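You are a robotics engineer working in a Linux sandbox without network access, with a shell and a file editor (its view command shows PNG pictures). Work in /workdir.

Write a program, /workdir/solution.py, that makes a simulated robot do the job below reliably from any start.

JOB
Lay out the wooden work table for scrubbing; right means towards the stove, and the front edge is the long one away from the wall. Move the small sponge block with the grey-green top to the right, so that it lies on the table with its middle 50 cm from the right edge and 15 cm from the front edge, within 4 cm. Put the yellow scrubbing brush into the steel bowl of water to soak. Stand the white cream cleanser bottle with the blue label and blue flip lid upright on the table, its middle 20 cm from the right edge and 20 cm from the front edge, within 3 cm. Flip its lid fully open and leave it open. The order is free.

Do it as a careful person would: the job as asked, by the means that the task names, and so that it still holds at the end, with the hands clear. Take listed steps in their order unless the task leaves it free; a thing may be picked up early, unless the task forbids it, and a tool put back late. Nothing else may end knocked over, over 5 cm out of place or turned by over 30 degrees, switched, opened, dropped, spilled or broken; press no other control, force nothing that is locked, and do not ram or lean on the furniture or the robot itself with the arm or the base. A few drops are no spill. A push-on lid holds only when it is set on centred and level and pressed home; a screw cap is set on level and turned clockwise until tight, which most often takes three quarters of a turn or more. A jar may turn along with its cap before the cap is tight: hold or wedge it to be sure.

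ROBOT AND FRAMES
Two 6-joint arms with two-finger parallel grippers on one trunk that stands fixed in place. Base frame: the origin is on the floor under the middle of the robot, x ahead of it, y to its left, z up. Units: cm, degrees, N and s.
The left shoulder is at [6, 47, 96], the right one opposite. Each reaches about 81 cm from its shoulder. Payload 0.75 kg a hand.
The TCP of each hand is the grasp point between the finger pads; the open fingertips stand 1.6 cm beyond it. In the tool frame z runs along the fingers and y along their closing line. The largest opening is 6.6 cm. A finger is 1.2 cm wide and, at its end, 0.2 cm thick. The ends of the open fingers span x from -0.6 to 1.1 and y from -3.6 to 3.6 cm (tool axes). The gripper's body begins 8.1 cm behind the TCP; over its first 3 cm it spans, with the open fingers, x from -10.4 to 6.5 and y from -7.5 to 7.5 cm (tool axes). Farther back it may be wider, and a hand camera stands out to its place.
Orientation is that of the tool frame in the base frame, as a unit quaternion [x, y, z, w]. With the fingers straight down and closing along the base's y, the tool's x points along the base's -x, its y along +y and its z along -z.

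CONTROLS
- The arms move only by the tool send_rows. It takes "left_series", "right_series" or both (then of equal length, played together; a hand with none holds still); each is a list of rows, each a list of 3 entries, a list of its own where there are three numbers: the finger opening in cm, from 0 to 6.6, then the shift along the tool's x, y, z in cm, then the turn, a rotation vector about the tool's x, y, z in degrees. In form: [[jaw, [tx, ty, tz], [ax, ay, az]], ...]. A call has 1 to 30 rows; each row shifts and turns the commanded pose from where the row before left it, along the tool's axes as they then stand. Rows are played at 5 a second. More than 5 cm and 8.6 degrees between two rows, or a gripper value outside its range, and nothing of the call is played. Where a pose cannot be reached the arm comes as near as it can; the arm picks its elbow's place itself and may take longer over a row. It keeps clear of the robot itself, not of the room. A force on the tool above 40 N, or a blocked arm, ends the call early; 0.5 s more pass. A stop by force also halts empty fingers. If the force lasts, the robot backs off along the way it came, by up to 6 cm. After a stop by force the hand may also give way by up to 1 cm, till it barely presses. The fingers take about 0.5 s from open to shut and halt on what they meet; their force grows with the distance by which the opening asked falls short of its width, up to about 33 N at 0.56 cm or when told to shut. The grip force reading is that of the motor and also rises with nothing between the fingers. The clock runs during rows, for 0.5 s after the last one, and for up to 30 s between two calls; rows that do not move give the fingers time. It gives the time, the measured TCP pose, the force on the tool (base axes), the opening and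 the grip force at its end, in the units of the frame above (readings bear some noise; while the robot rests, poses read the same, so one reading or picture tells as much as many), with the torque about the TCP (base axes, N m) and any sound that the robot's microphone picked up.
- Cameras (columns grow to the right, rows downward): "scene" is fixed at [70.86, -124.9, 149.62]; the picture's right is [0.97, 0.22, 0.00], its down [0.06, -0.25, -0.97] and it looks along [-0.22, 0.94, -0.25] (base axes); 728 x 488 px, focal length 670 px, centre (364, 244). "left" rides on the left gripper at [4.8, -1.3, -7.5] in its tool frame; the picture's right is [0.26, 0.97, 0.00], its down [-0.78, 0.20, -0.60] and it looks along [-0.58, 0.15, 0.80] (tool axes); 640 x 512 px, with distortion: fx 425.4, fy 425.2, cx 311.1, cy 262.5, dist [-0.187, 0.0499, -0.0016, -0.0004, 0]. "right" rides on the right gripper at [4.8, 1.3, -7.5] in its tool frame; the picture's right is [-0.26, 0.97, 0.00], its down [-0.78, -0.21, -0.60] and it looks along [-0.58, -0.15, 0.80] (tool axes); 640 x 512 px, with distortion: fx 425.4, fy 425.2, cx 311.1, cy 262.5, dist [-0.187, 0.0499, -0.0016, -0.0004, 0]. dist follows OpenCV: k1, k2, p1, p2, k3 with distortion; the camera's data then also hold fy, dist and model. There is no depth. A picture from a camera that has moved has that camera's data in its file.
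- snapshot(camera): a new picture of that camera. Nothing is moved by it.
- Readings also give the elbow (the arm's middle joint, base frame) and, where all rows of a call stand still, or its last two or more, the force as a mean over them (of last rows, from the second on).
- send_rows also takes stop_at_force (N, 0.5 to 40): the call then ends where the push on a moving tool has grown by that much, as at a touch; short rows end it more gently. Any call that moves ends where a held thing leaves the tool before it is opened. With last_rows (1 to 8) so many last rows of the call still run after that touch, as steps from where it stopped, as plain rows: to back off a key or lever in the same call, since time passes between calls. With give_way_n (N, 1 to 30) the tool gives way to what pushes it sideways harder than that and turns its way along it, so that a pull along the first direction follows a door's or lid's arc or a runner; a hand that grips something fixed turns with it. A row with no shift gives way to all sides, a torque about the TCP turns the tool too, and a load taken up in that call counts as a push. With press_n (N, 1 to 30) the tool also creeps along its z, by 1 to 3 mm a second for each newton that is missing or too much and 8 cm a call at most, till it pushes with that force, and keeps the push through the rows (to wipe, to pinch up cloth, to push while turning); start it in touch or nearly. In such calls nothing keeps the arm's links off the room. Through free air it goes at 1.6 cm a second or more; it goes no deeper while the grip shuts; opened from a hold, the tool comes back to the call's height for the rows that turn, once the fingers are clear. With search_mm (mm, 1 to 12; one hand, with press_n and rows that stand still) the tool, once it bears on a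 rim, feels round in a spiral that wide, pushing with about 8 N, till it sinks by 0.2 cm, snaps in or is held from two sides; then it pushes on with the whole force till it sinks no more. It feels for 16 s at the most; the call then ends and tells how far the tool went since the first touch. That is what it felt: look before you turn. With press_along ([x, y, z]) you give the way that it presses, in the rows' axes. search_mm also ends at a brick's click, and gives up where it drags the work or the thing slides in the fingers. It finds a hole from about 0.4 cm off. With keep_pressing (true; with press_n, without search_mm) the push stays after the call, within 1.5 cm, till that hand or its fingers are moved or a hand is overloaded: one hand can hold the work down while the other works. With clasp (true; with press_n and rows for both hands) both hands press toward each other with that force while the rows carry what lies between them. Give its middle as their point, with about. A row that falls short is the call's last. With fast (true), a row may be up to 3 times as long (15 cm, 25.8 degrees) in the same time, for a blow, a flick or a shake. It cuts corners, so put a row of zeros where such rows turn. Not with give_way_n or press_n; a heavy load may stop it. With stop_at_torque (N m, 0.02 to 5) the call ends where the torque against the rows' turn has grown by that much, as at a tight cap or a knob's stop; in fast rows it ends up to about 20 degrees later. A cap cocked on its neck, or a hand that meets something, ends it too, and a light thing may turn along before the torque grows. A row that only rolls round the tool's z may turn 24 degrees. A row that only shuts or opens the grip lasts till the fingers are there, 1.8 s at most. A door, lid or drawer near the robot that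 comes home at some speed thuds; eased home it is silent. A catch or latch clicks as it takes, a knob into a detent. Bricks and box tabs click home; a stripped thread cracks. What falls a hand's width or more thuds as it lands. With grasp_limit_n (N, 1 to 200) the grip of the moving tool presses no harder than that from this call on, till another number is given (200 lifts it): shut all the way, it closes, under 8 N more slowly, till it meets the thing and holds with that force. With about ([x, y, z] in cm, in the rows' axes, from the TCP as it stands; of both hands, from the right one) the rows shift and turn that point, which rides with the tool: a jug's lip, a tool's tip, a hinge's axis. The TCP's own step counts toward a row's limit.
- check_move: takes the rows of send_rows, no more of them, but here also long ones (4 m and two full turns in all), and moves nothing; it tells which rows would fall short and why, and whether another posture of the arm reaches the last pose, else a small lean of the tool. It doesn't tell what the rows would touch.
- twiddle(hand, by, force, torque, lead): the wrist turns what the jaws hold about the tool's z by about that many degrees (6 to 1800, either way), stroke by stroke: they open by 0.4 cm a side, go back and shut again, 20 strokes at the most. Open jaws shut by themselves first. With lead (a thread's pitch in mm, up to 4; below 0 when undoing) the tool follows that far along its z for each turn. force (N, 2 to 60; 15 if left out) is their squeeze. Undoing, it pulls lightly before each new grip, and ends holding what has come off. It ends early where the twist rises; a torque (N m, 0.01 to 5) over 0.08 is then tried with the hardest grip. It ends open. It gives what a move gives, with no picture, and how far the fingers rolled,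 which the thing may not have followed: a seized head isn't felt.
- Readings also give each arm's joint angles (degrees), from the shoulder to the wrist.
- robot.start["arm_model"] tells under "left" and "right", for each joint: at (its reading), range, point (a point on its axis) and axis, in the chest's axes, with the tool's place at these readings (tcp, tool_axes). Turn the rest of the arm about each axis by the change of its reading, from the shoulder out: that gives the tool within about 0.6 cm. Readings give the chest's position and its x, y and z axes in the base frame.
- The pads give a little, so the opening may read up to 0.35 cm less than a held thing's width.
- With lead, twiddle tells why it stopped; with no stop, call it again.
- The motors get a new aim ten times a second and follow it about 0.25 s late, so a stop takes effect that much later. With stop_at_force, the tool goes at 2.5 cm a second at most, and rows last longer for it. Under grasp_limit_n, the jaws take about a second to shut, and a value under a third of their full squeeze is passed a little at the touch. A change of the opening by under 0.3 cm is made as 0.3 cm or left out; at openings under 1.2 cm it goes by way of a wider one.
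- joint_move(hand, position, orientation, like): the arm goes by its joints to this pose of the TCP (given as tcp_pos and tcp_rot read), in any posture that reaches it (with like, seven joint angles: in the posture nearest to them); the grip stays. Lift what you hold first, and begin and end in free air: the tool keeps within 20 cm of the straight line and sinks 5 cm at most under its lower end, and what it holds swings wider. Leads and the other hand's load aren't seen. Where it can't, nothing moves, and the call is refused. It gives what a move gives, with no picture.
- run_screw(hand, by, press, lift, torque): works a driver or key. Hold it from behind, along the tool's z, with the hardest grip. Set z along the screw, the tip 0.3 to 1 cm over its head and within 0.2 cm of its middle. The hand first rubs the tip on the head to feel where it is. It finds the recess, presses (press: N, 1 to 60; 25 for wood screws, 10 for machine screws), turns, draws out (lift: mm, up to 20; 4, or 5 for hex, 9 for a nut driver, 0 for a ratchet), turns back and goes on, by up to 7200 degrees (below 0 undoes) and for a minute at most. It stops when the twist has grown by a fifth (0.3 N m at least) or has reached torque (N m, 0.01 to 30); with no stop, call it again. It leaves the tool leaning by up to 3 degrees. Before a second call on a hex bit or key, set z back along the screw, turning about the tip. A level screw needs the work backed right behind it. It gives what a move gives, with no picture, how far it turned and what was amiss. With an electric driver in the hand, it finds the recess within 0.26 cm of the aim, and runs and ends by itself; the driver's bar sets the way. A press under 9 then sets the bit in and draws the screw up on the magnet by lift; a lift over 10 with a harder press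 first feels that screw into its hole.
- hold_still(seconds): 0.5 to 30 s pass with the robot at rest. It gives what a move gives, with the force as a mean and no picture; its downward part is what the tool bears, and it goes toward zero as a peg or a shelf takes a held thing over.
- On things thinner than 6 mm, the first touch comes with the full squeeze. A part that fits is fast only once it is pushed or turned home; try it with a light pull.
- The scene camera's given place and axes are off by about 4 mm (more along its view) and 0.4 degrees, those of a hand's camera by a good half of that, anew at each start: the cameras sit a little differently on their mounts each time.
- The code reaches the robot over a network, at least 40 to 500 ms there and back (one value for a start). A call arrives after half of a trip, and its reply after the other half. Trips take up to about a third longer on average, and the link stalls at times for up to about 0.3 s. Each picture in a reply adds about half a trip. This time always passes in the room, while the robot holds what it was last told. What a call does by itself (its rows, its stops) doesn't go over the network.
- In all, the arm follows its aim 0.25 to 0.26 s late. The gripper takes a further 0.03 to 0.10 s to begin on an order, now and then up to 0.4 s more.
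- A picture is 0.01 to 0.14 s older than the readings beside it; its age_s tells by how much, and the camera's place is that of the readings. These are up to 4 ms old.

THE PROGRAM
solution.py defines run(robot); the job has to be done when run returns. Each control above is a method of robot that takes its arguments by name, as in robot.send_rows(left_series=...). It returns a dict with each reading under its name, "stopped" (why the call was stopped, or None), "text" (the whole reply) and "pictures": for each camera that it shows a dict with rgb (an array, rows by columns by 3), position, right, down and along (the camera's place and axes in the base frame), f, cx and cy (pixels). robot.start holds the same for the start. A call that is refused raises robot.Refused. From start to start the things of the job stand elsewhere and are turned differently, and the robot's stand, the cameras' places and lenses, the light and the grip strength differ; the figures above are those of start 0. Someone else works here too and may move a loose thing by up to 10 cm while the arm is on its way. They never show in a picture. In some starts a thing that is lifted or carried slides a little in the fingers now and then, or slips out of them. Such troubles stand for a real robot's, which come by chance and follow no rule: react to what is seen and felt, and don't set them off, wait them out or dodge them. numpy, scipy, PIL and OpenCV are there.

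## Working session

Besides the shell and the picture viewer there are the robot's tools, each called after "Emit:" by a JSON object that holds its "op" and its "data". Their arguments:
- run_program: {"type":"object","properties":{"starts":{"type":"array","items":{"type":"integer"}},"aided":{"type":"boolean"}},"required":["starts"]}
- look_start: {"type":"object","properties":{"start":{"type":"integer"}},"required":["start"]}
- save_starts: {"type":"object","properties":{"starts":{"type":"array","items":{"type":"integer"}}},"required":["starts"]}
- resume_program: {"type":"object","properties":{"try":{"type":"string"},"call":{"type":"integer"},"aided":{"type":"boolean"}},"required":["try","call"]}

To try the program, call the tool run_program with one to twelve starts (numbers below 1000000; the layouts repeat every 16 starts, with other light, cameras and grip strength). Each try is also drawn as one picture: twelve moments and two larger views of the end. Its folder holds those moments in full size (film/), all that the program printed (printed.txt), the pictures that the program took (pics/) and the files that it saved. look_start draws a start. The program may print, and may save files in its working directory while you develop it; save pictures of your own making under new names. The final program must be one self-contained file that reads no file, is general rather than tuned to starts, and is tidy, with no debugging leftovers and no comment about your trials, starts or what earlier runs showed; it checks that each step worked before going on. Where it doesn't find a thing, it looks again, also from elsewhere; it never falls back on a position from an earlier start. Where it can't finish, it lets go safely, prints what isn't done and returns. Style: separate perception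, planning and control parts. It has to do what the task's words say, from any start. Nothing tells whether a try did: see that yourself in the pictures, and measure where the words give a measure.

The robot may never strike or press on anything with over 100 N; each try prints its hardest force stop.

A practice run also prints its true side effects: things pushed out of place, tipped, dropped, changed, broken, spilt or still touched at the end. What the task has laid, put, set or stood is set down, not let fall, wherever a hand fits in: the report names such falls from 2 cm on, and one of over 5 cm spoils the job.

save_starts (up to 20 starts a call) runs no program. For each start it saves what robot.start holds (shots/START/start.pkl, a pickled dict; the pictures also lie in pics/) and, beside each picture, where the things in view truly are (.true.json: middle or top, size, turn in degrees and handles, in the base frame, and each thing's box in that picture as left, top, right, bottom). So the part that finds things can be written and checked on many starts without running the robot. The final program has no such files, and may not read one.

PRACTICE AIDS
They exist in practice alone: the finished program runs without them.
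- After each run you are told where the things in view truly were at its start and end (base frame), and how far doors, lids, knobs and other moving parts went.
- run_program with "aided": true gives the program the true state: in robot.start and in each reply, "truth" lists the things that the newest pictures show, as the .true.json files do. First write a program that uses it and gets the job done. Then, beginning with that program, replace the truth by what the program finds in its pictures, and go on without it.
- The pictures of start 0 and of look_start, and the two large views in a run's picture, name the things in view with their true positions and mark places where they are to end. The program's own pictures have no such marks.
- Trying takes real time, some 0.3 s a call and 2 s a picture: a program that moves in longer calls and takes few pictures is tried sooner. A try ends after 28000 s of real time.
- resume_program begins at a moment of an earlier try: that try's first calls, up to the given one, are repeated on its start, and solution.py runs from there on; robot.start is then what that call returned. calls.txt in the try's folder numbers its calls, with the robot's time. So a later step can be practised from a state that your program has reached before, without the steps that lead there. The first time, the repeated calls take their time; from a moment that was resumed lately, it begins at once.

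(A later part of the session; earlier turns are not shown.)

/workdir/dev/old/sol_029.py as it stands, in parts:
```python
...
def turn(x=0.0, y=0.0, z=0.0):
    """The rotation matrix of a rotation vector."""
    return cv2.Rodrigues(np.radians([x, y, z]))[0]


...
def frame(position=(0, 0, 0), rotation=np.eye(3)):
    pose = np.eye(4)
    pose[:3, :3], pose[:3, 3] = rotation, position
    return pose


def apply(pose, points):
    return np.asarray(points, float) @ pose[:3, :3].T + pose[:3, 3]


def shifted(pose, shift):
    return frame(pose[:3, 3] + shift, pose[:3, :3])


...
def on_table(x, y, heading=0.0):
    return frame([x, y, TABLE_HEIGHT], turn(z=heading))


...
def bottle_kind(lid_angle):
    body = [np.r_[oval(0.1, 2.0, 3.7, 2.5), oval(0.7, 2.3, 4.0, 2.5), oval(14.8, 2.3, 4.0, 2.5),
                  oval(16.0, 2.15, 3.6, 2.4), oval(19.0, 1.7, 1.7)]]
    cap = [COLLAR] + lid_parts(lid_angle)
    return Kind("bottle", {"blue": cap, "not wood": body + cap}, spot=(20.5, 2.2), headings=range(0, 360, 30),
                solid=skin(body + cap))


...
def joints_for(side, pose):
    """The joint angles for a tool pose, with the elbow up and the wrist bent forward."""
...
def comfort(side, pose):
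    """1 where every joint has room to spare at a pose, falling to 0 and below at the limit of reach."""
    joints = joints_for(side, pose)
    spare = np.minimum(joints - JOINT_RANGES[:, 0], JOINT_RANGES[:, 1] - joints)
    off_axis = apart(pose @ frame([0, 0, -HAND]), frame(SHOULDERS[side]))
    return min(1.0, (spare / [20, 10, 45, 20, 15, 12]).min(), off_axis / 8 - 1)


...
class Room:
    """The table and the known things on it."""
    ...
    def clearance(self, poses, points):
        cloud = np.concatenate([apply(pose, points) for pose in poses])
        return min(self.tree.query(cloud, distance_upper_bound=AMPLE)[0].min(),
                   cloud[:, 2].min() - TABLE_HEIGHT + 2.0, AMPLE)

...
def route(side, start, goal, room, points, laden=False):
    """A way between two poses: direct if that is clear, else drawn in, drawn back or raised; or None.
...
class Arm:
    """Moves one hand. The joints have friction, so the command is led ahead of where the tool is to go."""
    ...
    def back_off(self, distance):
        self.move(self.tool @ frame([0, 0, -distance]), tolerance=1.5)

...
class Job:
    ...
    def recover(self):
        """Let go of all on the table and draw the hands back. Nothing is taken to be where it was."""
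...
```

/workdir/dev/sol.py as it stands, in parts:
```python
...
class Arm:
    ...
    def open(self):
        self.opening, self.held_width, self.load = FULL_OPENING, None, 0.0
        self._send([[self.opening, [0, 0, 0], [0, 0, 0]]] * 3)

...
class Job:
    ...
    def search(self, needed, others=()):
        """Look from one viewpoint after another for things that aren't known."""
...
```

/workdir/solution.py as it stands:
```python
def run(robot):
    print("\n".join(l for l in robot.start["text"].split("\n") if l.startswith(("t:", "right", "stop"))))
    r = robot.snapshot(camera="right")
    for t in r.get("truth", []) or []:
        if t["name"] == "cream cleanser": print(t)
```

```bash
cd /workdir; cp dev/old/sol_029.py solution.py; cd runs; for r in 016 017 018 019 020 021 022 023; do ls -d ${r}_* | wc -l; done | tr '\n' ' '; echo; for f in $(grep -l 'bottle_stands False \[' 0{18,19,20,21,22,23,24,25,26,27}_*/log.txt); do echo "--- $f"; grep -A32 'bottle_stands False \[' $f | grep -v 'route\|rest' | cut -c1-170 | head -26; done 2>/dev/null | head -150
```

```text
1 6 12 8 6 4 12 12 
--- 018_start7/log.txt
[126] == bottle_stands False [ 1.8 -1.1 -0.2]
[126] == stand_bottle
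[129] confirm bottle 0.77 [ 43.2 -17.1  90.9] h43 t1 skew [-3.8  5.9  1.6] true [43.4, -17.7, 100.3] -47.0 tilt 0 lid 150.0
[132]     right move [ 38.  -13.3 104.5] err [-0.1 -0.1 -0.1] q [ 32.  80. -76. 104.] w 6.58
[133] fit bottle 0.76 [ 43.5 -16.7  90.9] h43 t1  skew [-4.   6.3  1.5] true [43.4, -17.7, 100.3] -47.0 tilt 0 lid 150.0
[134]     right move [ 38.3 -12.8 104.1] err [ 0.1  0.1 -0.3] q [ 33.  79. -76. 103.] w 6.58
[136]     right move [ 43.5 -16.9 103.1] err [ 0.2 -0.1 -0.3] q [ 31.  85. -79.  96.] w 6.58
[137]     right close [ 43.5 -16.9 103.2]  q [ 31.  85. -79.  96.] w 4.55
[138] == carry_bottle
[138] pivot_before_sweep 0 (0.2s)
[144]     right open [ 41.2 -15.5 104.8]  q [ 28.  84. -76.  97.] w 6.6
[145]     right move [ 34.1 -10.2 106. ] err [-0.1  0.1 -0.7] q [ 32.  74. -74. 108.] w 6.6
[145] == bottle_stands
[148] confirm bottle 0.91 [ 40.8 -16.1  89.9] h45 t0 skew [-1.9 -2.8  5.5] true [40.9, -15.4, 100.3] -45.0 tilt 0 lid 150.0
[148] find_corner [ 23.9 -38.4  90. ] h-0 t0 (0.0s)
[148] == bottle_stands False [-3.3  2.4 -0.1]
[148] == stand_bottle
[151] confirm bottle 0.73 [ 40.7 -14.8  91. ] h46 t0 skew [-4.3  5.9  1.7] true [40.9, -15.4, 100.3] -45.0 tilt 0 lid 150.0
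[153]     right move [ 35.3 -11.2 104.2] err [-0.   0.  -0.4] q [ 32.  80. -76. 105.] w 6.6
[154] fit bottle 0.74 [ 40.9 -14.5  90.7] h46 t1  skew [-4.5  6.   1.7] true [40.9, -15.4, 100.3] -45.0 tilt 0 lid 150.0
[155]     right move [ 35.7 -10.8 104. ] err [ 0.2  0.1 -0.3] q [ 33.  79. -76. 104.] w 6.6
[157]     right move [ 40.8 -14.5 103.4] err [-0.  -0.   0.2] q [ 30.  85. -78.  97.] w 6.6
[158]     right close [ 40.8 -14.6 103.5]  q [ 30.  85. -78.  97.] w 4.6
[159] == carry_bottle
[159] pivot_before_sweep 0 (0.2s)
[166]     right open [ 44.2 -16.6 103.3]  q [ 30.  85. -79.  93.] w 6.6
--- 019_start17/log.txt
[124] == bottle_stands False [-3.2  0.9  0.4]
[124] == stand_bottle
[128] confirm bottle 0.75 [ 41.7 -18.   88.3] h46 t0 skew [-3.2 -4.1  4.1] true [41.0, -16.7, 100.3] -45.0 tilt 0 lid 150.0
[131]     right move [ 36.4 -14.4 102. ] err [0.  0.  0.1] q [ 28.  86. -68. 100.] w 6.59
[132] fit bottle 0.71 [ 40.9 -18.9  88.7] h46 t0  skew [-3.4 -3.   4.4] true [41.0, -16.7, 100.3] -45.0 tilt 0 lid 150.0
[133]     right move [ 35.4 -15.4 102.1] err [-0.2 -0.1 -0.3] q [ 27.  89. -68. 101.] w 6.59
[134]     right move [ 40.9 -19.1 101. ] err [-0.  -0.1 -0.3] q [ 25.  94. -71.  93.] w 6.59
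[135]     right close [ 40.9 -19.2 101. ]  q [ 25.  94. -71.  93.] w 4.68
[136] == carry_bottle
[136] pivot_before_sweep 0 (0.3s)
[145]     right lower [ 44.2 -19.8 100.9]  q [ 25.  95. -75.  86.] w 4.68
[146]     right open [ 44.2 -19.9 100.8]  q [ 25.  95. -75.  86.] w 6.57
[147]     right move [ 36.3 -15.6 102.1] err [-0.2 -0.2 -0.4] q [ 24.  92. -69.  97.] w 6.57
[147] == bottle_stands
[150] confirm bottle 0.80 [ 43.3 -17.   90.4] h50 t0 skew [-6.  -3.8 -0.3] true [44.3, -17.2, 100.3] -40.0 tilt 0 lid 150.0
[150] find_corner [ 23.5 -37.7  90. ] h0 t0 (0.0s)
[150] == bottle_stands True [-0.1  0.6  0.4]
[150] == sponge_lies
[150] == sponge_lies False 
[150] == move_sponge
[150] best_pick left 1.00 at [40.3 48.7 92.6] head -121 pitch 90 x [-0.1 -1.   0. ] -> at [38.4 12.3 92.2] head 85 pitch 90 x [-0.1 -1.  -0. ] (0.0s)
[153] confirm sponge 0.98 [41.1 48.4 90.7] h84 t0 skew [ 0.8 -0.7  5. ] true [41.0, 48.5, 91.4]  tilt 
[154]     left move [41.  48.1 96.7] err [-0.1 -0.3 -0.2] q [  1. 106.  -1.  73.] w 6.54
[155] fit sponge 0.99 [41.1 48.2 90.6] h84 t0  skew [ 1.3 -1.1  5. ] true [41.0, 48.5, 91.4]  tilt 
[156]     left move [41.  48.2 96.5] err [-0.   0.  -0.3] q [  2. 106.  -1.  74.] w 6.54
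[157]     left move [43.  48.1 96.8] err [-0.   0.1 -0.2] q [ 22.  82.   4. 103.] w 6.54
--- 022_start49/log.txt
[123] == bottle_stands False [-4.2 -0.1  0.3]
[123] == stand_bottle
[126] confirm bottle 0.78 [ 41.2 -18.8  88.1] h48 t0 skew [-3.5 -4.2  4.8] true [40.4, -17.5, 100.3] -44.0 tilt 0 lid 150.0
[127]     right move [ 35.7 -15.4 101.3] err [-0.  -0.  -0.5] q [ 27.  90. -67.  99.] w 6.59
[128] fit bottle 0.76 [ 40.5 -20.   87.9] h47 t0  skew [-4.2 -3.2  5.4] true [40.4, -17.5, 100.3] -44.0 tilt 0 lid 150.0
[130]     right move [ 35.1 -16.6 101.5] err [-0.1 -0.1 -0.1] q [ 25.  93. -67. 100.] w 6.59
[131]     right move [ 40.5 -19.9 100.4] err [-0.   0.1  0. ] q [ 24.  97. -71.  92.] w 6.59
[132]     right close [ 40.6 -20.  100.5]  q [ 24.  97. -71.  92.] w 4.59
[133] == carry_bottle
[133] pivot_before_sweep 0 (0.7s)
[143]     right lower [ 45.1 -19.6 100.4]  q [ 24.  97. -77.  82.] w 4.58
[144]     right open [ 45.1 -19.6 100.4]  q [ 24.  97. -77.  82.] w 6.58
[145]     right move [ 37.  -15.8 101.5] err [-0.1  0.  -0.5] q [ 23.  95. -71.  92.] w 6.58
[145] == bottle_stands
[149] confirm bottle 0.79 [ 43.8 -16.7  90.3] h55 t0 skew [-6.  -3.9 -0.2] true [44.8, -16.8, 100.3] -35.0 tilt 0 lid 150.0
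[149] find_corner [ 23.5 -37.4  90. ] h0 t0 (0.0s)
[149] == bottle_stands True [0.3 0.7 0.3]
[149] == sponge_lies
[149] == sponge_lies False 
[149] == move_sponge
[149] best_pick left 1.00 at [40.6 48.8 92.3] head -123 pitch 90 x [-0.1 -1.   0. ] -> at [38.4 12.7 92.2] head 85 pitch 90 x [-0.1 -1.  -0. ] (0.0s)
[152] confirm sponge 0.99 [40.9 48.7 90.4] h84 t0 skew [ 2.  -1.2  5. ] true [41.0, 48.5, 91.4]  tilt 
[153]     left move [40.7 48.5 96.3] err [-0.2 -0.2 -0.3] q [  2. 107.  -2.  73.] w 6.59
[154] fit sponge 0.99 [41.  48.4 90.2] h84 t0  skew [ 2.7 -1.7  5. ] true [41.0, 48.5, 91.4]  tilt 
[156]     left move [41.  48.4 96.3] err [ 0.  -0.  -0.1] q [  3. 106.  -3.  74.] w 6.59
[157]     left move [43.  48.2 96.4] err [-0.  -0.1 -0.2] q [ 22.  82.   2. 102.] w 6.59
--- 022_start55/log.txt
[118] == bottle_stands False [ 1.7 -2.   0.4]
[118] == stand_bottle
[121] confirm bottle 0.75 [ 45.8 -18.7  91.3] h32 t1 skew [-4.1  5.8  2.5] true [46.1, -19.7, 100.3] -59.0 tilt 0 lid 150.0
[123]     right move [ 41.5 -14.  104.7] err [ 0.1  0.  -0.3] q [ 41.  63. -75. 111.] w 6.6
[124] fit bottle 0.62 [ 46.  -18.4  91.8] h33 t0  skew [-2.5  5.5  2.3] true [46.1, -19.7, 100.3] -59.0 tilt 0 lid 150.0
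[125]     right move [ 41.5 -13.9 105. ] err [0.1 0.1 0.1] q [ 40.  63. -75. 111.] w 6.6
[126]     right move [ 45.7 -18.8 103.7] err [-0.  -0.1 -0.1] q [ 36.  73. -75. 103.] w 6.6
[127]     right close [ 45.8 -18.9 103.8]  q [ 36.  73. -75. 103.] w 4.6
[128] == carry_bottle
[128] pivot_before_sweep 0 (0.3s)
[136]     right lower [ 43.7 -16.4 103.9]  q [ 35.  72. -72. 103.] w 4.6
[137]     right open [ 43.6 -16.4 103.8]  q [ 35.  72. -72. 103.] w 6.6
[138]     right move [ 37.5 -10.2 105.3] err [ 0.  -0.  -0.7] q [ 41.  57. -71. 113.] w 6.6
[138] == bottle_stands
[142] confirm bottle 0.83 [ 43.2 -17.1  90.2] h35 t0 skew [-1.5 -3.4  6. ] true [43.7, -16.6, 100.3] -56.0 tilt 0 lid 150.0
[142] find_corner [ 23.9 -38.5  90. ] h0 t0 (0.0s)
[142] == bottle_stands True [-0.7  1.3  0.2]
[142] == sponge_lies
[142] == sponge_lies False 
[142] == move_sponge
[142] best_pick left 1.00 at [40.4 48.7 92.6] head -118 pitch 90 x [-0.1 -1.   0. ] -> at [38.8 11.5 92.2] head 85 pitch 90 x [-0.1 -1.  -0. ] (0.0s)
[145] confirm sponge 0.99 [40.9 48.9 90.4] h85 t0 skew [-2.  -0.2  2.5] true [41.0, 48.5, 91.4]  tilt 
[148]     left move [40.8 48.8 96.6] err [-0.1 -0.  -0. ] q [  1. 107.   2.  72.] w 6.58
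[149] fit sponge 0.99 [40.9 48.7 90.2] h84 t0  skew [-1.2 -0.8  2.7] true [41.0, 48.5, 91.4]  tilt 
[150]     left move [40.9 48.6 96.2] err [ 0.  -0.  -0.2] q [  2. 107.   1.  72.] w 6.58
[151]     left move [42.9 48.4 96.3] err [ 0.  -0.  -0.4] q [ 21.  83.   5. 101.] w 6.58
--- 022_start57/log.txt
[140] == bottle_stands False [ 1.3 -2.1  0.4]
[140] == stand_bottle
[143] confirm bottle 0.76 [ 45.  -19.7  90.7] h27 t0 skew [ 2.4 -0.7 -0.3] true [45.6, -19.4, 100.3] -62.0 tilt 0 lid 150.0
[146]     right move [ 41.1 -14.6 104.3] err [0. 0. 0.] q [ 42.  62. -74. 114.] w 6.6
[147] fit bottle 0.63 [ 45.2 -19.4  90.8] h27 t0  skew [ 2.6 -0.8 -0.6] true [45.6, -19.4, 100.3] -62.0 tilt 0 lid 150.0
[148]     right move [ 41.1 -14.6 104.3] err [ 0.  0. -0.] q [ 41.  63. -74. 114.] w 6.6
[149]     right move [ 45.  -19.7 103. ] err [-0.  -0.  -0.2] q [ 36.  74. -74. 106.] w 6.6
[150]     right close [ 45.  -19.7 103.1]  q [ 36.  74. -74. 106.] w 4.68
[151] == carry_bottle
[151] pivot_before_sweep 0 (0.3s)
[159]     right lower [ 43.7 -17.  103.2]  q [ 35.  73. -71. 103.] w 4.65
[160]     right open [ 43.7 -17.  103.2]  q [ 35.  73. -71. 103.] w 6.57
[161]     right move [ 37.8 -10.4 104.8] err [ 0.   0.1 -0.7] q [ 43.  56. -71. 114.] w 6.57
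[161] == bottle_stands
[164] confirm bottle 0.85 [ 43.9 -16.7  90.2] h40 t0 skew [ 3.   0.1 -1.2] true [43.8, -15.9, 100.3] -49.0 tilt 0 lid 150.0
[164] find_corner [ 24.7 -38.1  90. ] h0 t0 (0.0s)
[164] == bottle_stands True [-0.7  1.4  0.2]
[164] == sponge_lies
[164] == sponge_lies False 
[164] == move_sponge
[164] best_pick left 1.00 at [41.8 48.3 92.9] head -70 pitch 90 x [ 0.1  1.  -0. ] -> at [39.6 11.9 92.2] head -95 pitch 90 x [ 0.1  1.  -0. ] (0.0s)
[167] confirm sponge 0.99 [41.  48.2 90.2] h-95 t0 skew [-3.3 -0.2  0.7] true [41.0, 48.5, 91.4]  tilt 
[170]     left move [41.  48.2 96.2] err [ 0.   0.  -0.2] q [  1. 107.   4.  72.] w 6.57
[171] fit sponge 0.99 [40.9 48.1 90. ] h-96 t0  skew [-3.6  0.1  0.8] true [41.0, 48.5, 91.4]  tilt 
[174]     left move [40.9 48.1 96.2] err [-0.   0.1  0. ] q [  1. 108.   4.  71.] w 6.57
[175]     left move [43.  47.9 96.2] err [ 0.1  0.  -0.3] q [ 21.  84.   6. 100.] w 6.57
--- 023_start62/log.txt
[110] == bottle_stands False [-2.1 -0.9 -0. ]
[110] == stand_bottle
[113] confirm bottle 0.76 [ 42.4 -19.3  88.8] h48 t0 skew [-2.1 -1.9  2.7] true [42.1, -18.4, 100.3] -42.0 tilt 0 lid 150.0
[116]     right move [ 36.9 -15.8 102.6] err [-0.   0.1  0.1] q [ 25.  93. -72.  97.] w 6.56
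[117] fit bottle 0.75 [ 42.4 -19.8  88.7] h47 t0  skew [-2.4 -1.4  3.1] true [42.1, -18.4, 100.3] -42.0 tilt 0 lid 150.0
[120]     right move [ 37.  -16.3 102.2] err [-0.  -0.  -0.1] q [ 25.  93. -72.  98.] w 6.56
[121]     right move [ 42.3 -19.9 101.1] err [-0.1 -0.1 -0.1] q [ 24.  96. -75.  90.] w 6.56
[122]     right close [ 42.3 -19.9 101.1]  q [ 24.  96. -75.  90.] w 4.52
[123] == carry_bottle
[123] pivot_before_sweep 0 (0.3s)
[132]     right lower [ 44.7 -18.6 101.1]  q [ 24.  96. -79.  83.] w 4.52
[133]     right open [ 44.6 -18.6 101. ]  q [ 24.  96. -79.  83.] w 6.6
[134]     right move [ 36.6 -14.7 102.3] err [-0.1 -0.1 -0.4] q [ 24.  94. -73.  93.] w 6.6
[134] == bottle_stands
```

```bash
cd /workdir/runs; for f in 022_*/log.txt 023_*/log.txt; do python3 - $f <<'EOF'
import sys,re
L=open(sys.argv[1]).read().split('\n')
out=[]
on=False
for l in L:
    if '== stand_bottle' in l: on=True
    if '== sponge_lies' in l: on=False
    if not on: continue
    m=re.search(r'right (close|lower|open) \[([^\]]*)\]\s+q \[([^\]]*)\] w ([\d.]+)',l)
    if m: out.append(f"{m.group(1)[0]}{float(m.group(2).split()[2]):.1f}")
    if 'read_cap' in l and not any(o.startswith('cap') for o in out): out.append('cap'+re.search(r'\[([^\]]*)\] h',l).group(1).split()[2])
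    if 'right move' in l: last=re.search(r'q \[([^\]]*)\]',l).group(1)
    if 'confirm bottle' in l: out.append('T'+re.search(r'true \[([^\]]*)\] (\S+)',l).group(0)[5:] if 'true' in l else '')
    if 'bottle_stands True' in l or 'bottle_stands False [' in l: out.append(l.split('bottle_stands')[1]+' q'+last)
print(sys.argv[1][:11],' '.join(out))
EOF
done
```

```text
022_start48 T[53.6, -1.7, 100.3] -90.0 c102.2 l102.1 cap89.6 o101.9 c101.9 l102.2 o102.1 T[45.5, -18.7, 100.3] -47.0  True [ 1.3 -1.2  0.4] q 47.  47.  67. 119.
022_start49 T[50.1, 0.7, 100.3] -90.0 c104.6 l105.0 cap90. o105.0 c105.0 l104.8 o104.8 T[40.4, -17.5, 100.3] -44.0  False [-4.2 -0.1  0.3] q 43.  55.  76. 118. T[40.4, -17.5, 100.3] -44.0 c100.5 l100.4 o100.4 T[44.8, -16.8, 100.3] -35.0  True [0.3 0.7 0.3] q 23.  95. -71.  92.
022_start50 T[47.3, 0.1, 100.3] -90.0 c102.2 l102.3 cap88.3 o102.2 c102.2 l102.4 o102.3 T[44.7, -18.7, 100.3] -57.0  True [ 0.2 -1.2 -0.1] q 43.  56.  69. 115.
022_start51 T[51.4, -5.6, 100.3] -90.0 c102.8 l102.9 cap89.8 o102.8 c102.8 l103.1 o103.1 T[50.1, -23.9, 100.3] -69.0  True [ 0.6 -1.1  0.7] q 41.  58.  71. 110.
022_start52 T[51.9, -6.7, 100.3] -90.0 c102.6 l102.7 cap89.6 o102.5 c102.5 l104.2 o104.1 T[48.5, -22.8, 100.3] -66.0  True [-0.9  0.1  0.3] q 40.  56.  70. 111.
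022_start53 T[49.7, -1.6, 100.3] -90.0 c103.1 l103.2 cap89.8 o103.1 c103.1 l103.2 o103.1 T[42.5, -17.9, 100.3] -54.0  True [-1.7 -0.1  0.4] q 41.  61.  71. 116.
022_start54 T[51.8, 2.0, 100.3] -90.0 c103.0 l103.0 cap91.6 o103.0 c103.0 l103.2 l103.2 o103.2 T[49.6, -18.2, 100.3] -61.0  True [ 0.2 -0.4  0.6] q 38.  64.  73. 103.
022_start55 T[51.5, -0.9, 100.3] -90.0 c101.8 l101.7 cap89.3 o101.6 c101.6 l101.8 o101.7 T[46.1, -19.7, 100.3] -59.0  False [ 1.7 -2.   0.4] q 41.  57.  65. 115. T[46.1, -19.7, 100.3] -59.0 c103.8 l103.9 o103.8 T[43.7, -16.6, 100.3] -56.0  True [-0.7  1.3  0.2] q 41.  57. -71. 113.
022_start56 T[48.6, -0.2, 100.3] -90.0 c103.0 l103.1 cap89.3 o103.0 c103.0 l103.1 o103.1 T[44.0, -18.5, 100.3] -55.0  True [-0.3 -0.7  0.7] q 44.  54.  71. 116.
022_start57 T[46.8, -1.4, 100.3] -90.0 c102.2 l102.2 cap89.8 o102.0 c102.1 o101.9 c102.0 l102.1 o102.1 T[45.6, -19.4, 100.3] -62.0  False [ 1.3 -2.1  0.4] q 38.  65.  67. 111. T[45.6, -19.4, 100.3] -62.0 c103.1 l103.2 o103.2 T[43.8, -15.9, 100.3] -49.0  True [-0.7  1.4  0.2] q 43.  56. -71. 114.
022_start58 T[56.0, -3.9, 100.3] -90.0 c102.7 l102.8 cap91.5 o102.6 c102.6 l102.8 o102.7 T[48.2, -23.2, 100.3] -52.0  True [-1.1 -0.7  0.5] q 45.  51.  70. 117.
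022_start59 T[49.1, -0.2, 100.3] -90.0 c103.0 l103.0 cap89.9 o102.9 c102.9 l103.0 o103.0 T[44.3, -18.2, 100.3] -55.0  True [ 0.2 -0.6  0.9] q 45.  53.  72. 116.
023_start60 T[55.8, -5.3, 100.3] -90.0 c104.0 l104.2 cap89.9 o104.0 c104.0 l104.0 o104.0 T[47.7, -21.9, 100.3] -55.0  True [-1.4  0.9  1.4] q 45.  51.  74. 114.
023_start61 T[53.6, -0.1, 100.3] -90.0 c103.3 l103.5 cap89.2 o103.5 c103.5 l103.7 o103.7 T[43.9, -18.3, 100.3] -42.0  True [-0.4 -0.7  0.8] q 48.  43.  72. 121.
023_start62 T[53.9, -0.9, 100.3] -90.0 c103.9 l104.1 cap90.7 o104.0 c104.0 l104.1 o104.0 T[42.1, -18.4, 100.3] -42.0  False [-2.1 -0.9 -0. ] q 48.  47.  74. 122. T[42.1, -18.4, 100.3] -42.0 c101.1 l101.1 o101.0 T[44.3, -16.9, 100.3] -34.0  True [0.1 0.8 0. ] q 24.  94. -73.  93.
023_start63 T[51.7, -3.2, 100.3] -90.0 c102.0 l102.0 cap90.9 o101.9 c102.2 l102.6 o102.6 T[44.7, -24.1, 100.3] -46.0  True [ 0.3 -1.8  0.4] q 47.  50.  66. 126.
023_start64 T[53.6, -1.7, 100.3] -90.0 c101.2 l101.2 cap89.7 o101.0 c101.0 l101.2 o101.1 T[46.4, -19.5, 100.3] -45.0  False [ 1.8 -1.8 -0.2] q 50.  42.  66. 121. T[46.4, -19.5, 100.3] -45.0 c103.0 l103.1 l103.2 o103.1 T[44.5, -16.6, 100.3] -42.0  True [ 0.4  0.8 -0.2] q 29.  83. -75.  98.
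023_start65 T[50.1, 0.7, 100.3] -90.0 c104.6 l105.0 cap90.1 o104.9 c104.9 l104.8 o104.6 T[40.7, -17.8, 100.3] -32.0  False [-3.5 -0.2  0.3] q 51.  40.  78. 123. T[40.7, -17.8, 100.3] -32.0 c101.2 l101.2 o101.1 T[44.2, -16.9, 100.3] -24.0  True [-0.1  0.6  0.4] q 13. 110. -77.  84.
023_start66 T[47.3, 0.1, 100.3] -90.0 c102.5 l102.6 cap88.2 o102.5 c102.5 l102.7 o102.5 T[44.5, -19.0, 100.3] -58.0  True [ 0.1 -1.6  0. ] q 39.  62.  68. 113.
023_start67 T[51.4, -5.6, 100.3] -90.0 c102.5 l102.6 cap89.7 o102.6 c102.6 l102.7 o102.7 T[49.2, -24.0, 100.3] -66.0  True [-0.1 -1.4  0.3] q 44.  53.  69. 115.
023_start68 T[51.9, -6.7, 100.3] -90.0 c103.3 l103.3 cap89.1 o103.2 c103.2 l103.3 o103.2 T[48.0, -23.0, 100.3] -66.0  True [-1.4 -0.3  0.7] q 39.  60.  70. 112.
023_start69 T[49.7, -1.6, 100.3] -90.0 c103.7 l103.8 cap89.5 o103.7 c103.7 l103.8 o103.8 T[43.6, -19.0, 100.3] -53.0  True [-0.7 -1.5  0.9] q 45.  51.  71. 119.
023_start70 T[51.8, 2.0, 100.3] -90.0 c103.1 l103.2 cap90.9 o103.2 c103.3 l103.4 o103.4 T[49.1, -18.0, 100.3] -60.0  True [-0.3 -0.2  0.7] q 40.  60.  73. 105.
023_start71 T[51.5, -0.9, 100.3] -90.0 c101.8 l101.8 cap89.3 o101.7 c101.7 l102.0 o101.9 T[46.3, -20.0, 100.3] -60.0  False [ 2.2 -2.3  0.4] q 47.  46.  66. 121. T[46.3, -20.0, 100.3] -60.0 c104.1 l104.3 o104.1 T[43.2, -16.4, 100.3] -56.0  True [-1.2  1.4  0.4] q 43.  53. -71. 115.
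```

```bash
cd /workdir; cat > solution.py <<'EOF'
def run(robot):
    print(robot.start["text"][:1500])
    print([k for k in robot.start if k not in ("text",)], repr(robot.start["stopped"]))
EOF
cat > dev/t30.py <<'EOF'
import importlib.util,sys,numpy as np
spec=importlib.util.spec_from_file_location('s',sys.argv[1]); S=importlib.util.module_from_spec(spec); sys.modules['s']=S; spec.loader.exec_module(S)
np.set_printoptions(precision=1,suppress=True)
from scipy.spatial.transform import Rotation
start=S.frame([38.38,-10.22,104.87],Rotation.from_quat([0.705,-0.324,0.563,0.284]).as_matrix())
goal=S.on_table(24.3,-38,0)@S.OVERVIEW
print(S.joints_for('right',start),S.joints_for('right',goal))
for back in (7.5,9):
    c=S.apply(start,[0,0,back]); b=S.on_table(*c[:2],32)
    room=S.Room([S.apply(b,S.bottle_kind(150).solid)])
    p=S.route('right',start,goal,room,S.HAND_POINTS)
    print(back,c,None if p is None else (len(p),room.clearance(p,S.HAND_POINTS),[round(room.clearance([q],S.HAND_POINTS),1) for q in p[::3]]))
for rise in (0,6,14,24): print(rise,S.comfort('right',S.shifted(start,rise*S.UP)),S.comfort('right',S.shifted(goal,rise*S.UP)))
EOF
python dev/t30.py dev/old/sol_029.py
```

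```text
[ 68.8  47.   49.  -73.2 118.  -78.7] [ 17.7 -26.8  71.5  13.7  87.9 156.3]
7.5 [ 43.  -16.  103.3] None
9 [ 43.9 -17.1 103. ] None
0 0.2664067713175077 0.6126275872825542
6 0.08649574131527989 0.4259909996758154
14 -0.282 -0.282
24 -0.282 -0.282
```

Emit:
{"op": "resume_program", "data": {"try": "029_start1021", "call": 97, "aided": true}}

```text
start 1021: the program ran to its end; ended at 192 s after 0 calls; force stops 1, the hardest at 40 N; side effects: cream is still touched; picture: runs/038_start1021/film.png
truly, at the start (base frame, cm): white scrub sponge middle [41.0, 48.5, 91.4]; scrubbing brush middle [38.7, -14.8, 94.2], turned 36.0 degrees; steel mixing bowl middle [64.8, 23.1, 95.0], turned 128.0 degrees; cream cleanser middle [53.6, -0.1, 100.3], turned -90.0 degrees; cream cleanser flip lid middle [53.6, -0.1, 111.0], turned to -0.0 degrees (shut 0.0, open 150.0)
truly, at the end (base frame, cm): white scrub sponge middle [41.0, 48.5, 91.4]; scrubbing brush middle [64.9, 22.9, 97.7], turned -22.0 degrees; steel mixing bowl middle [64.9, 23.0, 95.0], turned 128.0 degrees; cream cleanser middle [44.2, -2.1, 100.3], turned -62.0 degrees; cream cleanser flip lid middle [44.0, -2.2, 111.1], turned to -0.0 degrees (shut 0.0, open 150.0); blue microfiber cloth middle [67.7, -15.9, 90.6], its own corners [[61.2, -33.3, 90.3], [62.5, -33.2, 91.0], [58.1, -1.3, 90.9], [57.9, -1.2, 90.3]], 52% lying open; cooktop spray trigger middle [81.9, -26.2, 111.1], turned to -0.0 degrees (shut 0.0, open 24.0)
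truly, parts that move: cream cleanser flip lid turns from 0 (shut) to 150 (open) degrees: -0 at the start, -0 to -0 on the way, -0 at the end; cooktop spray trigger turns from 0 (shut) to 24 (open) degrees: -0 at the start, -0 to -0 on the way, -0 at the end
t: 192.3
left_tcp_pos: [44.38, -1.67, 107.67]
left_tcp_rot: [0.451, 0.651, -0.455, 0.407]
left_ft_force: [-7.7, 9.1, -1.4]
left_moment: [-0.13, 0.15, -0.29]
left_gripper_width: 6.59
left_finger_force: 0.3
left_joint angles: [39.3, 24.1, 0.0, 81.7, 85.4, 42.1, -84.1]
left_elbow: [19.7, 35.8, 120.89]
right_tcp_pos: [44.46, -2.49, 105.32]
right_tcp_rot: [0.414, 0.619, 0.389, -0.543]
right_ft_force: [-3.0, -0.7, 8.5]
right_moment: [-0.25, 0.04, -0.29]
right_gripper_width: 4.51
right_finger_force: 21.0
right_joint angles: [29.7, 38.9, 0.0, 66.7, 86.4, 79.7, 73.3]
right_elbow: [26.39, -35.4, 115.6]
right joints allow a turn about the tool's z of: [100.0, -240.0]
chest position: [-0.0, 0.0, 96.01]
chest axes: [[1.0, 0.0, 0.0001], [0.0, 1.0, 0.0], [-0.0001, 0.0, 1.0]]
stops so far: 1, the hardest at 40 N
['stopped', 't', 'left_tcp_pos', 'left_tcp_rot', 'left_ft_force', 'left_moment', 'left_gripper_width', 'left_finger_force', 'left_joint angles', 'left_elbow', 'right_tcp_pos', 'right_tcp_rot', 'right_ft_force', 'right_moment', 'right_gripper_width', 'right_finger_force', 'right_joint angles', 'right_elbow', "right joints allow a turn about the tool's z of", 'chest position', 'chest axes', 'stops so far', 'truth', 'pictures', 'arm_model'] None
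```

Emit:
{"op": "resume_program", "data": {"try": "029_start1021", "call": 101, "aided": true}}

```text
start 1021: the program ran to its end; ended at 198 s after 0 calls; force stops 1, the hardest at 40 N; side effects: none; picture: runs/039_start1021/film.png
truly, at the start (base frame, cm): white scrub sponge middle [41.0, 48.5, 91.4]; scrubbing brush middle [38.7, -14.8, 94.2], turned 36.0 degrees; steel mixing bowl middle [64.8, 23.1, 95.0], turned 128.0 degrees; cream cleanser middle [53.6, -0.1, 100.3], turned -90.0 degrees; cream cleanser flip lid middle [53.6, -0.1, 111.0], turned to -0.0 degrees (shut 0.0, open 150.0)
truly, at the end (base frame, cm): white scrub sponge middle [41.0, 48.5, 91.4]; scrubbing brush middle [64.9, 22.9, 97.7], turned -22.0 degrees; steel mixing bowl middle [64.9, 23.0, 95.0], turned 128.0 degrees; cream cleanser middle [44.5, -2.1, 100.3], turned -68.0 degrees; cream cleanser flip lid middle [44.5, -2.1, 111.0], turned to -0.0 degrees (shut 0.0, open 150.0); blue microfiber cloth middle [67.7, -15.9, 90.6], its own corners [[61.2, -33.3, 90.3], [62.5, -33.2, 91.0], [58.1, -1.3, 90.9], [57.9, -1.2, 90.3]], 52% lying open; cooktop spray trigger middle [81.9, -26.2, 111.1], turned to -0.0 degrees (shut 0.0, open 24.0); cooktop spray bottle middle [82.4, -30.4, 102.2], turned -84.0 degrees
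truly, parts that move: cream cleanser flip lid turns from 0 (shut) to 150 (open) degrees: -0 at the start, -0 to -0 on the way, -0 at the end; cooktop spray trigger turns from 0 (shut) to 24 (open) degrees: -0 at the start, -0 to -0 on the way, -0 at the end
t: 198.1
left_tcp_pos: [44.42, -1.76, 107.67]
left_tcp_rot: [0.452, 0.65, -0.454, 0.409]
left_ft_force: [-6.1, 5.5, -0.5]
left_moment: [0.02, -0.1, 0.33]
left_gripper_width: 6.59
left_finger_force: 0.1
left_joint angles: [39.4, 24.2, 0.0, 81.6, 85.4, 41.9, -84.3]
left_elbow: [19.7, 35.7, 120.89]
right_tcp_pos: [46.91, -10.93, 106.08]
right_tcp_rot: [0.396, 0.622, 0.396, -0.547]
right_ft_force: [9.1, 4.3, -5.2]
right_moment: [0.03, -0.05, -0.46]
right_gripper_width: 6.59
right_finger_force: 0.0
right_joint angles: [20.0, 36.6, 0.0, 70.2, 84.7, 90.2, 69.7]
right_elbow: [27.29, -39.2, 116.5]
right joints allow a turn about the tool's z of: [100.0, -240.0]
chest position: [0.01, 0.0, 96.01]
chest axes: [[1.0, 0.0, 0.0], [0.0, 1.0, 0.0], [0.0, 0.0, 1.0]]
stops so far: 1, the hardest at 40 N
['stopped', 't', 'left_tcp_pos', 'left_tcp_rot', 'left_ft_force', 'left_moment', 'left_gripper_width', 'left_finger_force', 'left_joint angles', 'left_elbow', 'right_tcp_pos', 'right_tcp_rot', 'right_ft_force', 'right_moment', 'right_gripper_width', 'right_finger_force', 'right_joint angles', 'right_elbow', "right joints allow a turn about the tool's z of", 'chest position', 'chest axes', 'stops so far', 'truth', 'pictures', 'arm_model'] None
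```

Emit:
{"op": "resume_program", "data": {"try": "029_start1017", "call": 165, "aided": true}}

```text
start 1017: the program ran to its end; ended at 370 s after 0 calls; force stops 0; side effects: none; picture: runs/040_start1017/film.png
truly, at the start (base frame, cm): white scrub sponge middle [41.0, 48.5, 91.4]; work table top [61.0, 23.5, 90.0], turned -90.0 degrees; scrubbing brush middle [31.1, -24.3, 94.2], turned 5.0 degrees; steel mixing bowl middle [62.2, 27.7, 95.0], turned 3.0 degrees; cream cleanser middle [46.8, -1.4, 100.3], turned -90.0 degrees; cream cleanser flip lid middle [46.8, -1.4, 111.0], turned to -0.0 degrees (shut 0.0, open 150.0); left table drawer middle [48.2, 50.5, 76.7], slid to 0.0 (shut 0.0, open 36.0)
truly, at the end (base frame, cm): white scrub sponge middle [41.0, 48.5, 91.4]; work table top [61.0, 23.5, 90.0], turned -90.0 degrees; scrubbing brush middle [62.2, 27.8, 97.6], turned -22.0 degrees; steel mixing bowl middle [62.2, 27.7, 95.0], turned 3.0 degrees; cream cleanser middle [43.5, -15.8, 100.3], turned -59.0 degrees; cream cleanser flip lid middle [46.9, -13.8, 111.4], turned to 150.0 degrees (shut 0.0, open 150.0); right table drawer middle [48.2, -3.5, 76.7], slid to 0.0 (shut 0.0, open 36.0); blue microfiber cloth middle [67.7, -15.9, 90.6], its own corners [[61.2, -33.3, 90.3], [62.5, -33.2, 91.0], [58.1, -1.3, 90.9], [57.9, -1.2, 90.3]], 52% lying open; left table drawer middle [48.2, 50.5, 76.7], slid to 0.0 (shut 0.0, open 36.0)
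truly, parts that move: cream cleanser flip lid turns from 0 (shut) to 150 (open) degrees: -0 at the start, -0 to 150 on the way, 150 at the end; left table drawer slides from 0 (shut) to 360 (open) mm: 0 at the start, 0 to 0 on the way, 0 at the end; right table drawer slides from 0 (shut) to 360 (open) mm: 0 at the start, 0 to 0 on the way, 0 at the end
t: 370.0
left_tcp_pos: [29.1, 46.88, 117.02]
left_tcp_rot: [-0.008, 1.0, 0.002, 0.021]
left_ft_force: [1.5, -0.2, 0.1]
left_moment: [-0.02, 0.01, -0.01]
left_gripper_width: 6.54
left_finger_force: 0.1
left_joint angles: [0.5, -21.9, 0.0, 90.5, -0.3, 109.0, 1.3]
left_elbow: [0.29, 47.1, 126.11]
right_tcp_pos: [33.35, -5.7, 103.37]
right_tcp_rot: [0.702, -0.301, 0.57, 0.304]
right_ft_force: [9.1, 34.1, -1.8]
right_moment: [-0.09, -0.05, -0.18]
right_gripper_width: 6.57
right_finger_force: 0.1
right_joint angles: [75.2, 58.2, 0.0, 32.0, -78.2, 125.8, -87.8]
right_elbow: [13.3, -19.3, 106.7]
right hand out of reach, approached as far as the arm can: row 2 (row 2: joint 5 at its end (1 is at the shoulder); short by 1.1 cm and 1.0 degrees)
right joints allow a turn about the tool's z of: [260.0, -80.0]
chest position: [-0.0, -0.01, 95.99]
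chest axes: [[1.0, 0.0, 0.0], [0.0, 1.0, 0.0], [0.0, 0.0, 1.0]]
['stopped', 't', 'left_tcp_pos', 'left_tcp_rot', 'left_ft_force', 'left_moment', 'left_gripper_width', 'left_finger_force', 'left_joint angles', 'left_elbow', 'right_tcp_pos', 'right_tcp_rot', 'right_ft_force', 'right_moment', 'right_gripper_width', 'right_finger_force', 'right_joint angles', 'right_elbow', 'right hand out of reach, approached as far as the arm can', "right joints allow a turn about the tool's z of", 'chest position', 'chest axes', 'truth', 'pictures', 'arm_model'] None
```

```bash
cd /workdir; cp dev/old/sol_029.py solution.py; cat >> solution.py <<'EOF'

class Spy:
    def __init__(s, r): s.r, s.start, s.Refused = r, r.start, r.Refused
    def __getattr__(s, name):
        def call(**kw):
            try: rep = getattr(s.r, name)(**kw)
            except s.r.Refused as e:
                print(name, "REFUSED", str(e)[:500]); raise
            print(name, rep["t"], rep["left_tcp_pos"], rep["stopped"], [l for l in rep["text"].split("\n") if "reach" in l or "clear" in l])
            return rep
        return call
def run(robot):
    arm = Arm(Spy(robot), "left")
    try: arm.back_off(9)
    except Exception as e: print("EXC", repr(e))
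EOF
```

```text
(no output)
```

Emit:
{"op": "resume_program", "data": {"try": "029_start1021", "call": 96, "aided": true}}

```text
start 1021: the program ran to its end; ended at 193 s after 2 calls; force stops 1, the hardest at 40 N; side effects: cream is still touched; picture: runs/041_start1021/film.png
truly, at the start (base frame, cm): white scrub sponge middle [41.0, 48.5, 91.4]; scrubbing brush middle [38.7, -14.8, 94.2], turned 36.0 degrees; steel mixing bowl middle [64.8, 23.1, 95.0], turned 128.0 degrees; cream cleanser middle [53.6, -0.1, 100.3], turned -90.0 degrees; cream cleanser flip lid middle [53.6, -0.1, 111.0], turned to -0.0 degrees (shut 0.0, open 150.0)
truly, at the end (base frame, cm): white scrub sponge middle [41.0, 48.5, 91.4]; scrubbing brush middle [64.9, 22.9, 97.7], turned -22.0 degrees; steel mixing bowl middle [64.9, 23.0, 95.0], turned 128.0 degrees; cream cleanser middle [44.2, -2.1, 100.3], turned -62.0 degrees; cream cleanser flip lid middle [43.9, -2.3, 111.1], turned to -0.0 degrees (shut 0.0, open 150.0); blue microfiber cloth middle [67.7, -15.9, 90.6], its own corners [[61.2, -33.3, 90.3], [62.5, -33.2, 91.0], [58.1, -1.3, 90.9], [57.9, -1.2, 90.3]], 52% lying open
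truly, parts that move: cream cleanser flip lid turns from 0 (shut) to 150 (open) degrees: -0 at the start, -0 to -0 on the way, -0 at the end; cooktop spray trigger turns from 0 (shut) to 24 (open) degrees: -0 at the start, -0 to -0 on the way, -0 at the end
joint_move REFUSED it found no way there; nothing moved
send_rows 193.0 [43.15, 6.89, 110.16] None []
```

```bash
cd /workdir/runs; paste <(grep snapshot 029_start1021/calls.txt) <(ls 029_start1021/pics | grep png | grep -v ^000); cat 041_start1021/calls.txt | tail -5; grep -n joint_move 029_start1021/calls.txt; head -8 029_start1021/calls.txt
```

```text
3 5.9 s snapshot	004_left.png
5 7.8 s snapshot	006_left.png
8 13.8 s snapshot	010_right.png
11 33.0 s snapshot	014_right.png
14 48.1 s snapshot	018_right.png
16 50.1 s snapshot	020_right.png
19 70.0 s snapshot	024_right.png
21 73.2 s snapshot	027_right.png
39 99.6 s snapshot	049_left.png
42 104.2 s snapshot	053_left.png
50 113.3 s snapshot	062_left.png
52 120.1 s snapshot	065_left.png
64 138.7 s snapshot	079_left.png
67 148.7 s snapshot	083_right.png
71 154.8 s snapshot	087_right.png
86 175.8 s snapshot	105_left.png
90 181.6 s snapshot	109_left.png
104 203.0 s snapshot	126_right.png
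107 212.9 s snapshot	130_left.png
109 215.6 s snapshot	132_left.png
112 223.5 s snapshot	135_right.png
115 228.2 s snapshot	139_right.png
122 239.1 s snapshot	146_left.png
126 244.5 s snapshot	151_left.png
141 271.6 s snapshot	168_left.png
156 297.5 s snapshot	184_right.png
160 309.8 s snapshot	189_left.png
162 312.1 s snapshot	191_left.png
181 344.9 s snapshot	212_left.png
183 351.1 s snapshot	214_left.png
186 357.8 s snapshot	217_right.png
188 366.0 s snapshot	220_left.png
93 188.6 s send_rows
94 189.4 s send_rows
95 190.1 s send_rows
96 191.2 s send_rows
97 193.0 s send_rows
1:1 1.0 s joint_move
6:6 9.2 s joint_move
105:105 206.8 s joint_move
1 1.0 s joint_move
2 5.8 s send_rows
3 5.9 s snapshot
4 7.8 s send_rows
5 7.8 s snapshot
6 9.2 s joint_move
7 13.7 s send_rows
8 13.8 s snapshot
```

```bash
cd /workdir; cp dev/old/sol_029.py solution.py; cat >> solution.py <<'EOF'

class Spy:
    def __init__(s, r): s.r, s.start, s.Refused = r, r.start, r.Refused
    def __getattr__(s, name):
        def call(**kw):
            try: rep = getattr(s.r, name)(**kw)
            except s.r.Refused as e:
                print(name, list(kw), "REFUSED", str(e)[:500]); raise
            print(name, list(kw), rep["t"], rep["left_tcp_pos"], rep["right_tcp_pos"], rep["stopped"], [l for l in rep["text"].split("\n") if "reach" in l or "clear" in l])
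            return rep
        return call
def run(robot):
    spy = Spy(robot)
    job = Job.__new__(Job)
    job.left, job.right = Arm(spy, "left"), Arm(spy, "right")
    job.arms = {"left": job.left, "right": job.right}
    job.things = (); job.troubles = (Trouble, robot.Refused)
    job.left.skew = turn(-1.5, 0.9, -1.1)
    job.right.astray = False; job.right.held_width = 4.5; job.right.grip_height = 105.3; job.right.opening = 0.0
    job.recover()
    print(job.left.astray, job.right.astray)
EOF
diff runs/029_start1021/solution.py dev/old/sol_029.py && echo same
```

```text
same
```

Emit:
{"op": "resume_program", "data": {"try": "029_start1021", "call": 96, "aided": false}}

```text
start 1021: the program ran to its end; ended at 199 s after 7 calls; force stops 1, the hardest at 40 N; side effects: none; picture: runs/042_start1021/film.png
truly, at the start (base frame, cm): white scrub sponge middle [41.0, 48.5, 91.4]; scrubbing brush middle [38.7, -14.8, 94.2], turned 36.0 degrees; steel mixing bowl middle [64.8, 23.1, 95.0], turned 128.0 degrees; cream cleanser middle [53.6, -0.1, 100.3], turned -90.0 degrees; cream cleanser flip lid middle [53.6, -0.1, 111.0], turned to -0.0 degrees (shut 0.0, open 150.0)
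truly, at the end (base frame, cm): white scrub sponge middle [41.0, 48.5, 91.4]; scrubbing brush middle [64.9, 22.9, 97.7], turned -22.0 degrees; steel mixing bowl middle [64.9, 23.0, 95.0], turned 128.0 degrees; cream cleanser middle [44.4, -2.0, 100.3], turned -63.0 degrees; cream cleanser flip lid middle [44.4, -2.0, 111.0], turned to -0.0 degrees (shut 0.0, open 150.0); blue microfiber cloth middle [67.7, -15.9, 90.6], its own corners [[61.2, -33.3, 90.3], [62.5, -33.2, 91.0], [58.1, -1.3, 90.9], [57.9, -1.2, 90.3]], 52% lying open; cooktop spray trigger middle [81.9, -26.2, 111.1], turned to -0.0 degrees (shut 0.0, open 24.0); cooktop spray bottle middle [82.4, -30.4, 102.2], turned -84.0 degrees
truly, parts that move: cream cleanser flip lid turns from 0 (shut) to 150 (open) degrees: -0 at the start, -0 to -0 on the way, -0 at the end; cooktop spray trigger turns from 0 (shut) to 24 (open) degrees: -0 at the start, -0 to -0 on the way, -0 at the end
joint_move ['hand', 'position', 'like', 'orientation'] REFUSED it found no way there; nothing moved
send_rows ['left_series'] 193.0 [43.38, 6.93, 109.95] [44.35, -2.58, 105.35] None []
send_rows ['right_series'] 194.1 [43.34, 6.99, 109.86] [44.45, -2.54, 105.33] None []
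send_rows ['right_series'] 194.8 [43.33, 7.0, 109.87] [44.46, -2.54, 105.33] None []
send_rows ['right_series'] 195.8 [43.32, 7.01, 109.87] [44.48, -2.55, 105.32] None []
send_rows ['right_series'] 197.2 [43.31, 7.03, 109.88] [44.61, -2.69, 105.33] None []
send_rows ['right_series'] 198.7 [43.28, 7.04, 109.88] [47.87, -11.42, 107.29] None []
False False
```

```bash
cd /workdir; cp dev/old/sol_029.py solution.py; cat >> solution.py <<'EOF'

def run(robot):
    for sx, sy in itertools.product((-0.8, 0, 0.8), repeat=2):
        rows = [[6.6, [sx / 5, sy / 5, -1.8], [0, 0, 0]]] * 5
        try: print(sx, sy, robot.check_move(left_series=rows)["text"][:300].replace("\n", " | "))
        except robot.Refused as e: print(sx, sy, "REFUSED", e)
EOF
cat runs/029_start1021/pics/109_left.json; cat runs/029_start1021/pics/130_left.json | head -c 600; sed -n 1,40p dev/util.py
```

```text
{"position": [40.49, 9.82, 105.81], "right": [0.8606, 0.1888, -0.473], "down": [0.3509, 0.4532, 0.8194], "along": [0.3692, -0.8711, 0.3237], "f": 425.4, "cx": 311.1, "cy": 262.5, "fy": 425.2, "dist": [-0.187, 0.0499, -0.0016, -0.0004, 0], "model": "radial", "age_s": 0.036}{"position": [40.8, 31.51, 138.49], "right": [-0.427, -0.9043, -0.0032], "down": [-0.856, 0.4053, -0.3208], "along": [0.2913, -0.1342, -0.9471], "f": 425.4, "cx": 311.1, "cy": 262.5, "fy": 425.2, "dist": [-0.187, 0.0499, -0.0016, -0.0004, 0], "model": "radial", "age_s": 0.037}import json,pickle,numpy as np,cv2
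from PIL import Image
def load(s):
    d=pickle.load(open(f'/workdir/shots/{s}/start.pkl','rb'))
    t={}
    for c in ('scene','left','right'):
        for x in json.load(open(f'/workdir/shots/{s}/pics/000_{c}.true.json'))['things']:
            t.setdefault(x['name'],{}).update({k:v for k,v in x.items() if k!='box'})
            if 'box' in x: t[x['name']]['box_'+c]=x['box']
    return d,t
def loadpic(path):
    p=json.load(open(path.replace('.png','.json')))
    p['rgb']=np.array(Image.open(path).convert('RGB'))
    return p
def proj(p,X):
    R=np.array([p['right'],p['down'],p['along']],float)
    Xc=(np.atleast_2d(X)-np.array(p['position']))@R.T
    K=np.array([[p['f'],0,p['cx']],[0,p.get('fy',p['f']),p['cy']],[0,0,1]])
    u,_=cv2.projectPoints(Xc,np.zeros(3),np.zeros(3),K,np.array(p.get('dist',np.zeros(5)),float))
    return u[:,0]
def montage(ims,cols,path,scale=1.0):
    h=max(i.shape[0] for i in ims); w=max(i.shape[1] for i in ims)
    rows=(len(ims)+cols-1)//cols
    W=np.zeros((rows*h,cols*w,3),np.uint8)
    for k,i in enumerate(ims):
        if i.ndim==2: i=np.dstack([i]*3)
        W[(k//cols)*h:(k//cols)*h+i.shape[0],(k%cols)*w:(k%cols)*w+i.shape[1]]=i
    if scale!=1: W=cv2.resize(W,None,fx=scale,fy=scale,interpolation=cv2.INTER_AREA if scale<1 else cv2.INTER_CUBIC)
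    Image.fromarray(W).save(path)
def ortho(p,origin,ex,ey,half,res=20):
    """orthographic resampling of picture p on the plane origin + a*ex + b*ey, with a cm grid"""
    a=np.arange(-half[0]*res,half[0]*res)/res; b=np.arange(half[1]*res,-half[1]*res,-1)/res
    A,B=np.meshgrid(a,b); X=np.array(origin)+A[...,None]*np.array(ex)+B[...,None]*np.array(ey)
    u=proj(p,X.reshape(-1,3)).reshape(*A.shape,2).astype(np.float32)
    im=cv2.remap(p['rgb'],u[...,0],u[...,1],cv2.INTER_CUBIC); o=im.copy()
    for k in range(0,im.shape[1],res): cv2.line(o,(k,0),(k,im.shape[0]),(255,0,0) if k==half[0]*res else (0,0,0),1)
    for k in range(0,im.shape[0],res): cv2.line(o,(0,k),(im.shape[1],k),(255,0,0) if k==half[1]*res else (0,0,0),1)
    return cv2.addWeighted(im,0.75,o,0.25,0)
```

Emit:
{"op": "resume_program", "data": {"try": "029_start1021", "call": 96, "aided": false}}

```text
start 1021: the program ran to its end; ended at 192 s after 9 calls; force stops 1, the hardest at 40 N; side effects: cream is still touched; picture: runs/043_start1021/film.png
truly, at the start (base frame, cm): white scrub sponge middle [41.0, 48.5, 91.4]; scrubbing brush middle [38.7, -14.8, 94.2], turned 36.0 degrees; steel mixing bowl middle [64.8, 23.1, 95.0], turned 128.0 degrees; cream cleanser middle [53.6, -0.1, 100.3], turned -90.0 degrees; cream cleanser flip lid middle [53.6, -0.1, 111.0], turned to -0.0 degrees (shut 0.0, open 150.0)
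truly, at the end (base frame, cm): white scrub sponge middle [41.0, 48.5, 91.4]; scrubbing brush middle [64.9, 22.9, 97.7], turned -22.0 degrees; steel mixing bowl middle [64.9, 23.0, 95.0], turned 128.0 degrees; cream cleanser middle [44.1, -2.1, 100.3], turned -62.0 degrees; cream cleanser flip lid middle [43.9, -2.3, 111.1], turned to -0.0 degrees (shut 0.0, open 150.0); blue microfiber cloth middle [67.7, -15.9, 90.6], its own corners [[61.2, -33.3, 90.3], [62.5, -33.2, 91.0], [58.1, -1.3, 90.9], [57.9, -1.2, 90.3]], 52% lying open; cooktop spray trigger middle [81.9, -26.2, 111.1], turned to -0.0 degrees (shut 0.0, open 24.0)
truly, parts that move: cream cleanser flip lid turns from 0 (shut) to 150 (open) degrees: -0 at the start, -0 to -0 on the way, -0 at the end; cooktop spray trigger turns from 0 (shut) to 24 (open) degrees: -0 at the start, -0 to -0 on the way, -0 at the end
-0.8 -0.8 every row is in reach
-0.8 0 every row is in reach
-0.8 0.8 every row is in reach
0 -0.8 every row is in reach
0 0 every row is in reach
0 0.8 every row is in reach
0.8 -0.8 every row is in reach
0.8 0 every row is in reach
0.8 0.8 every row is in reach
```

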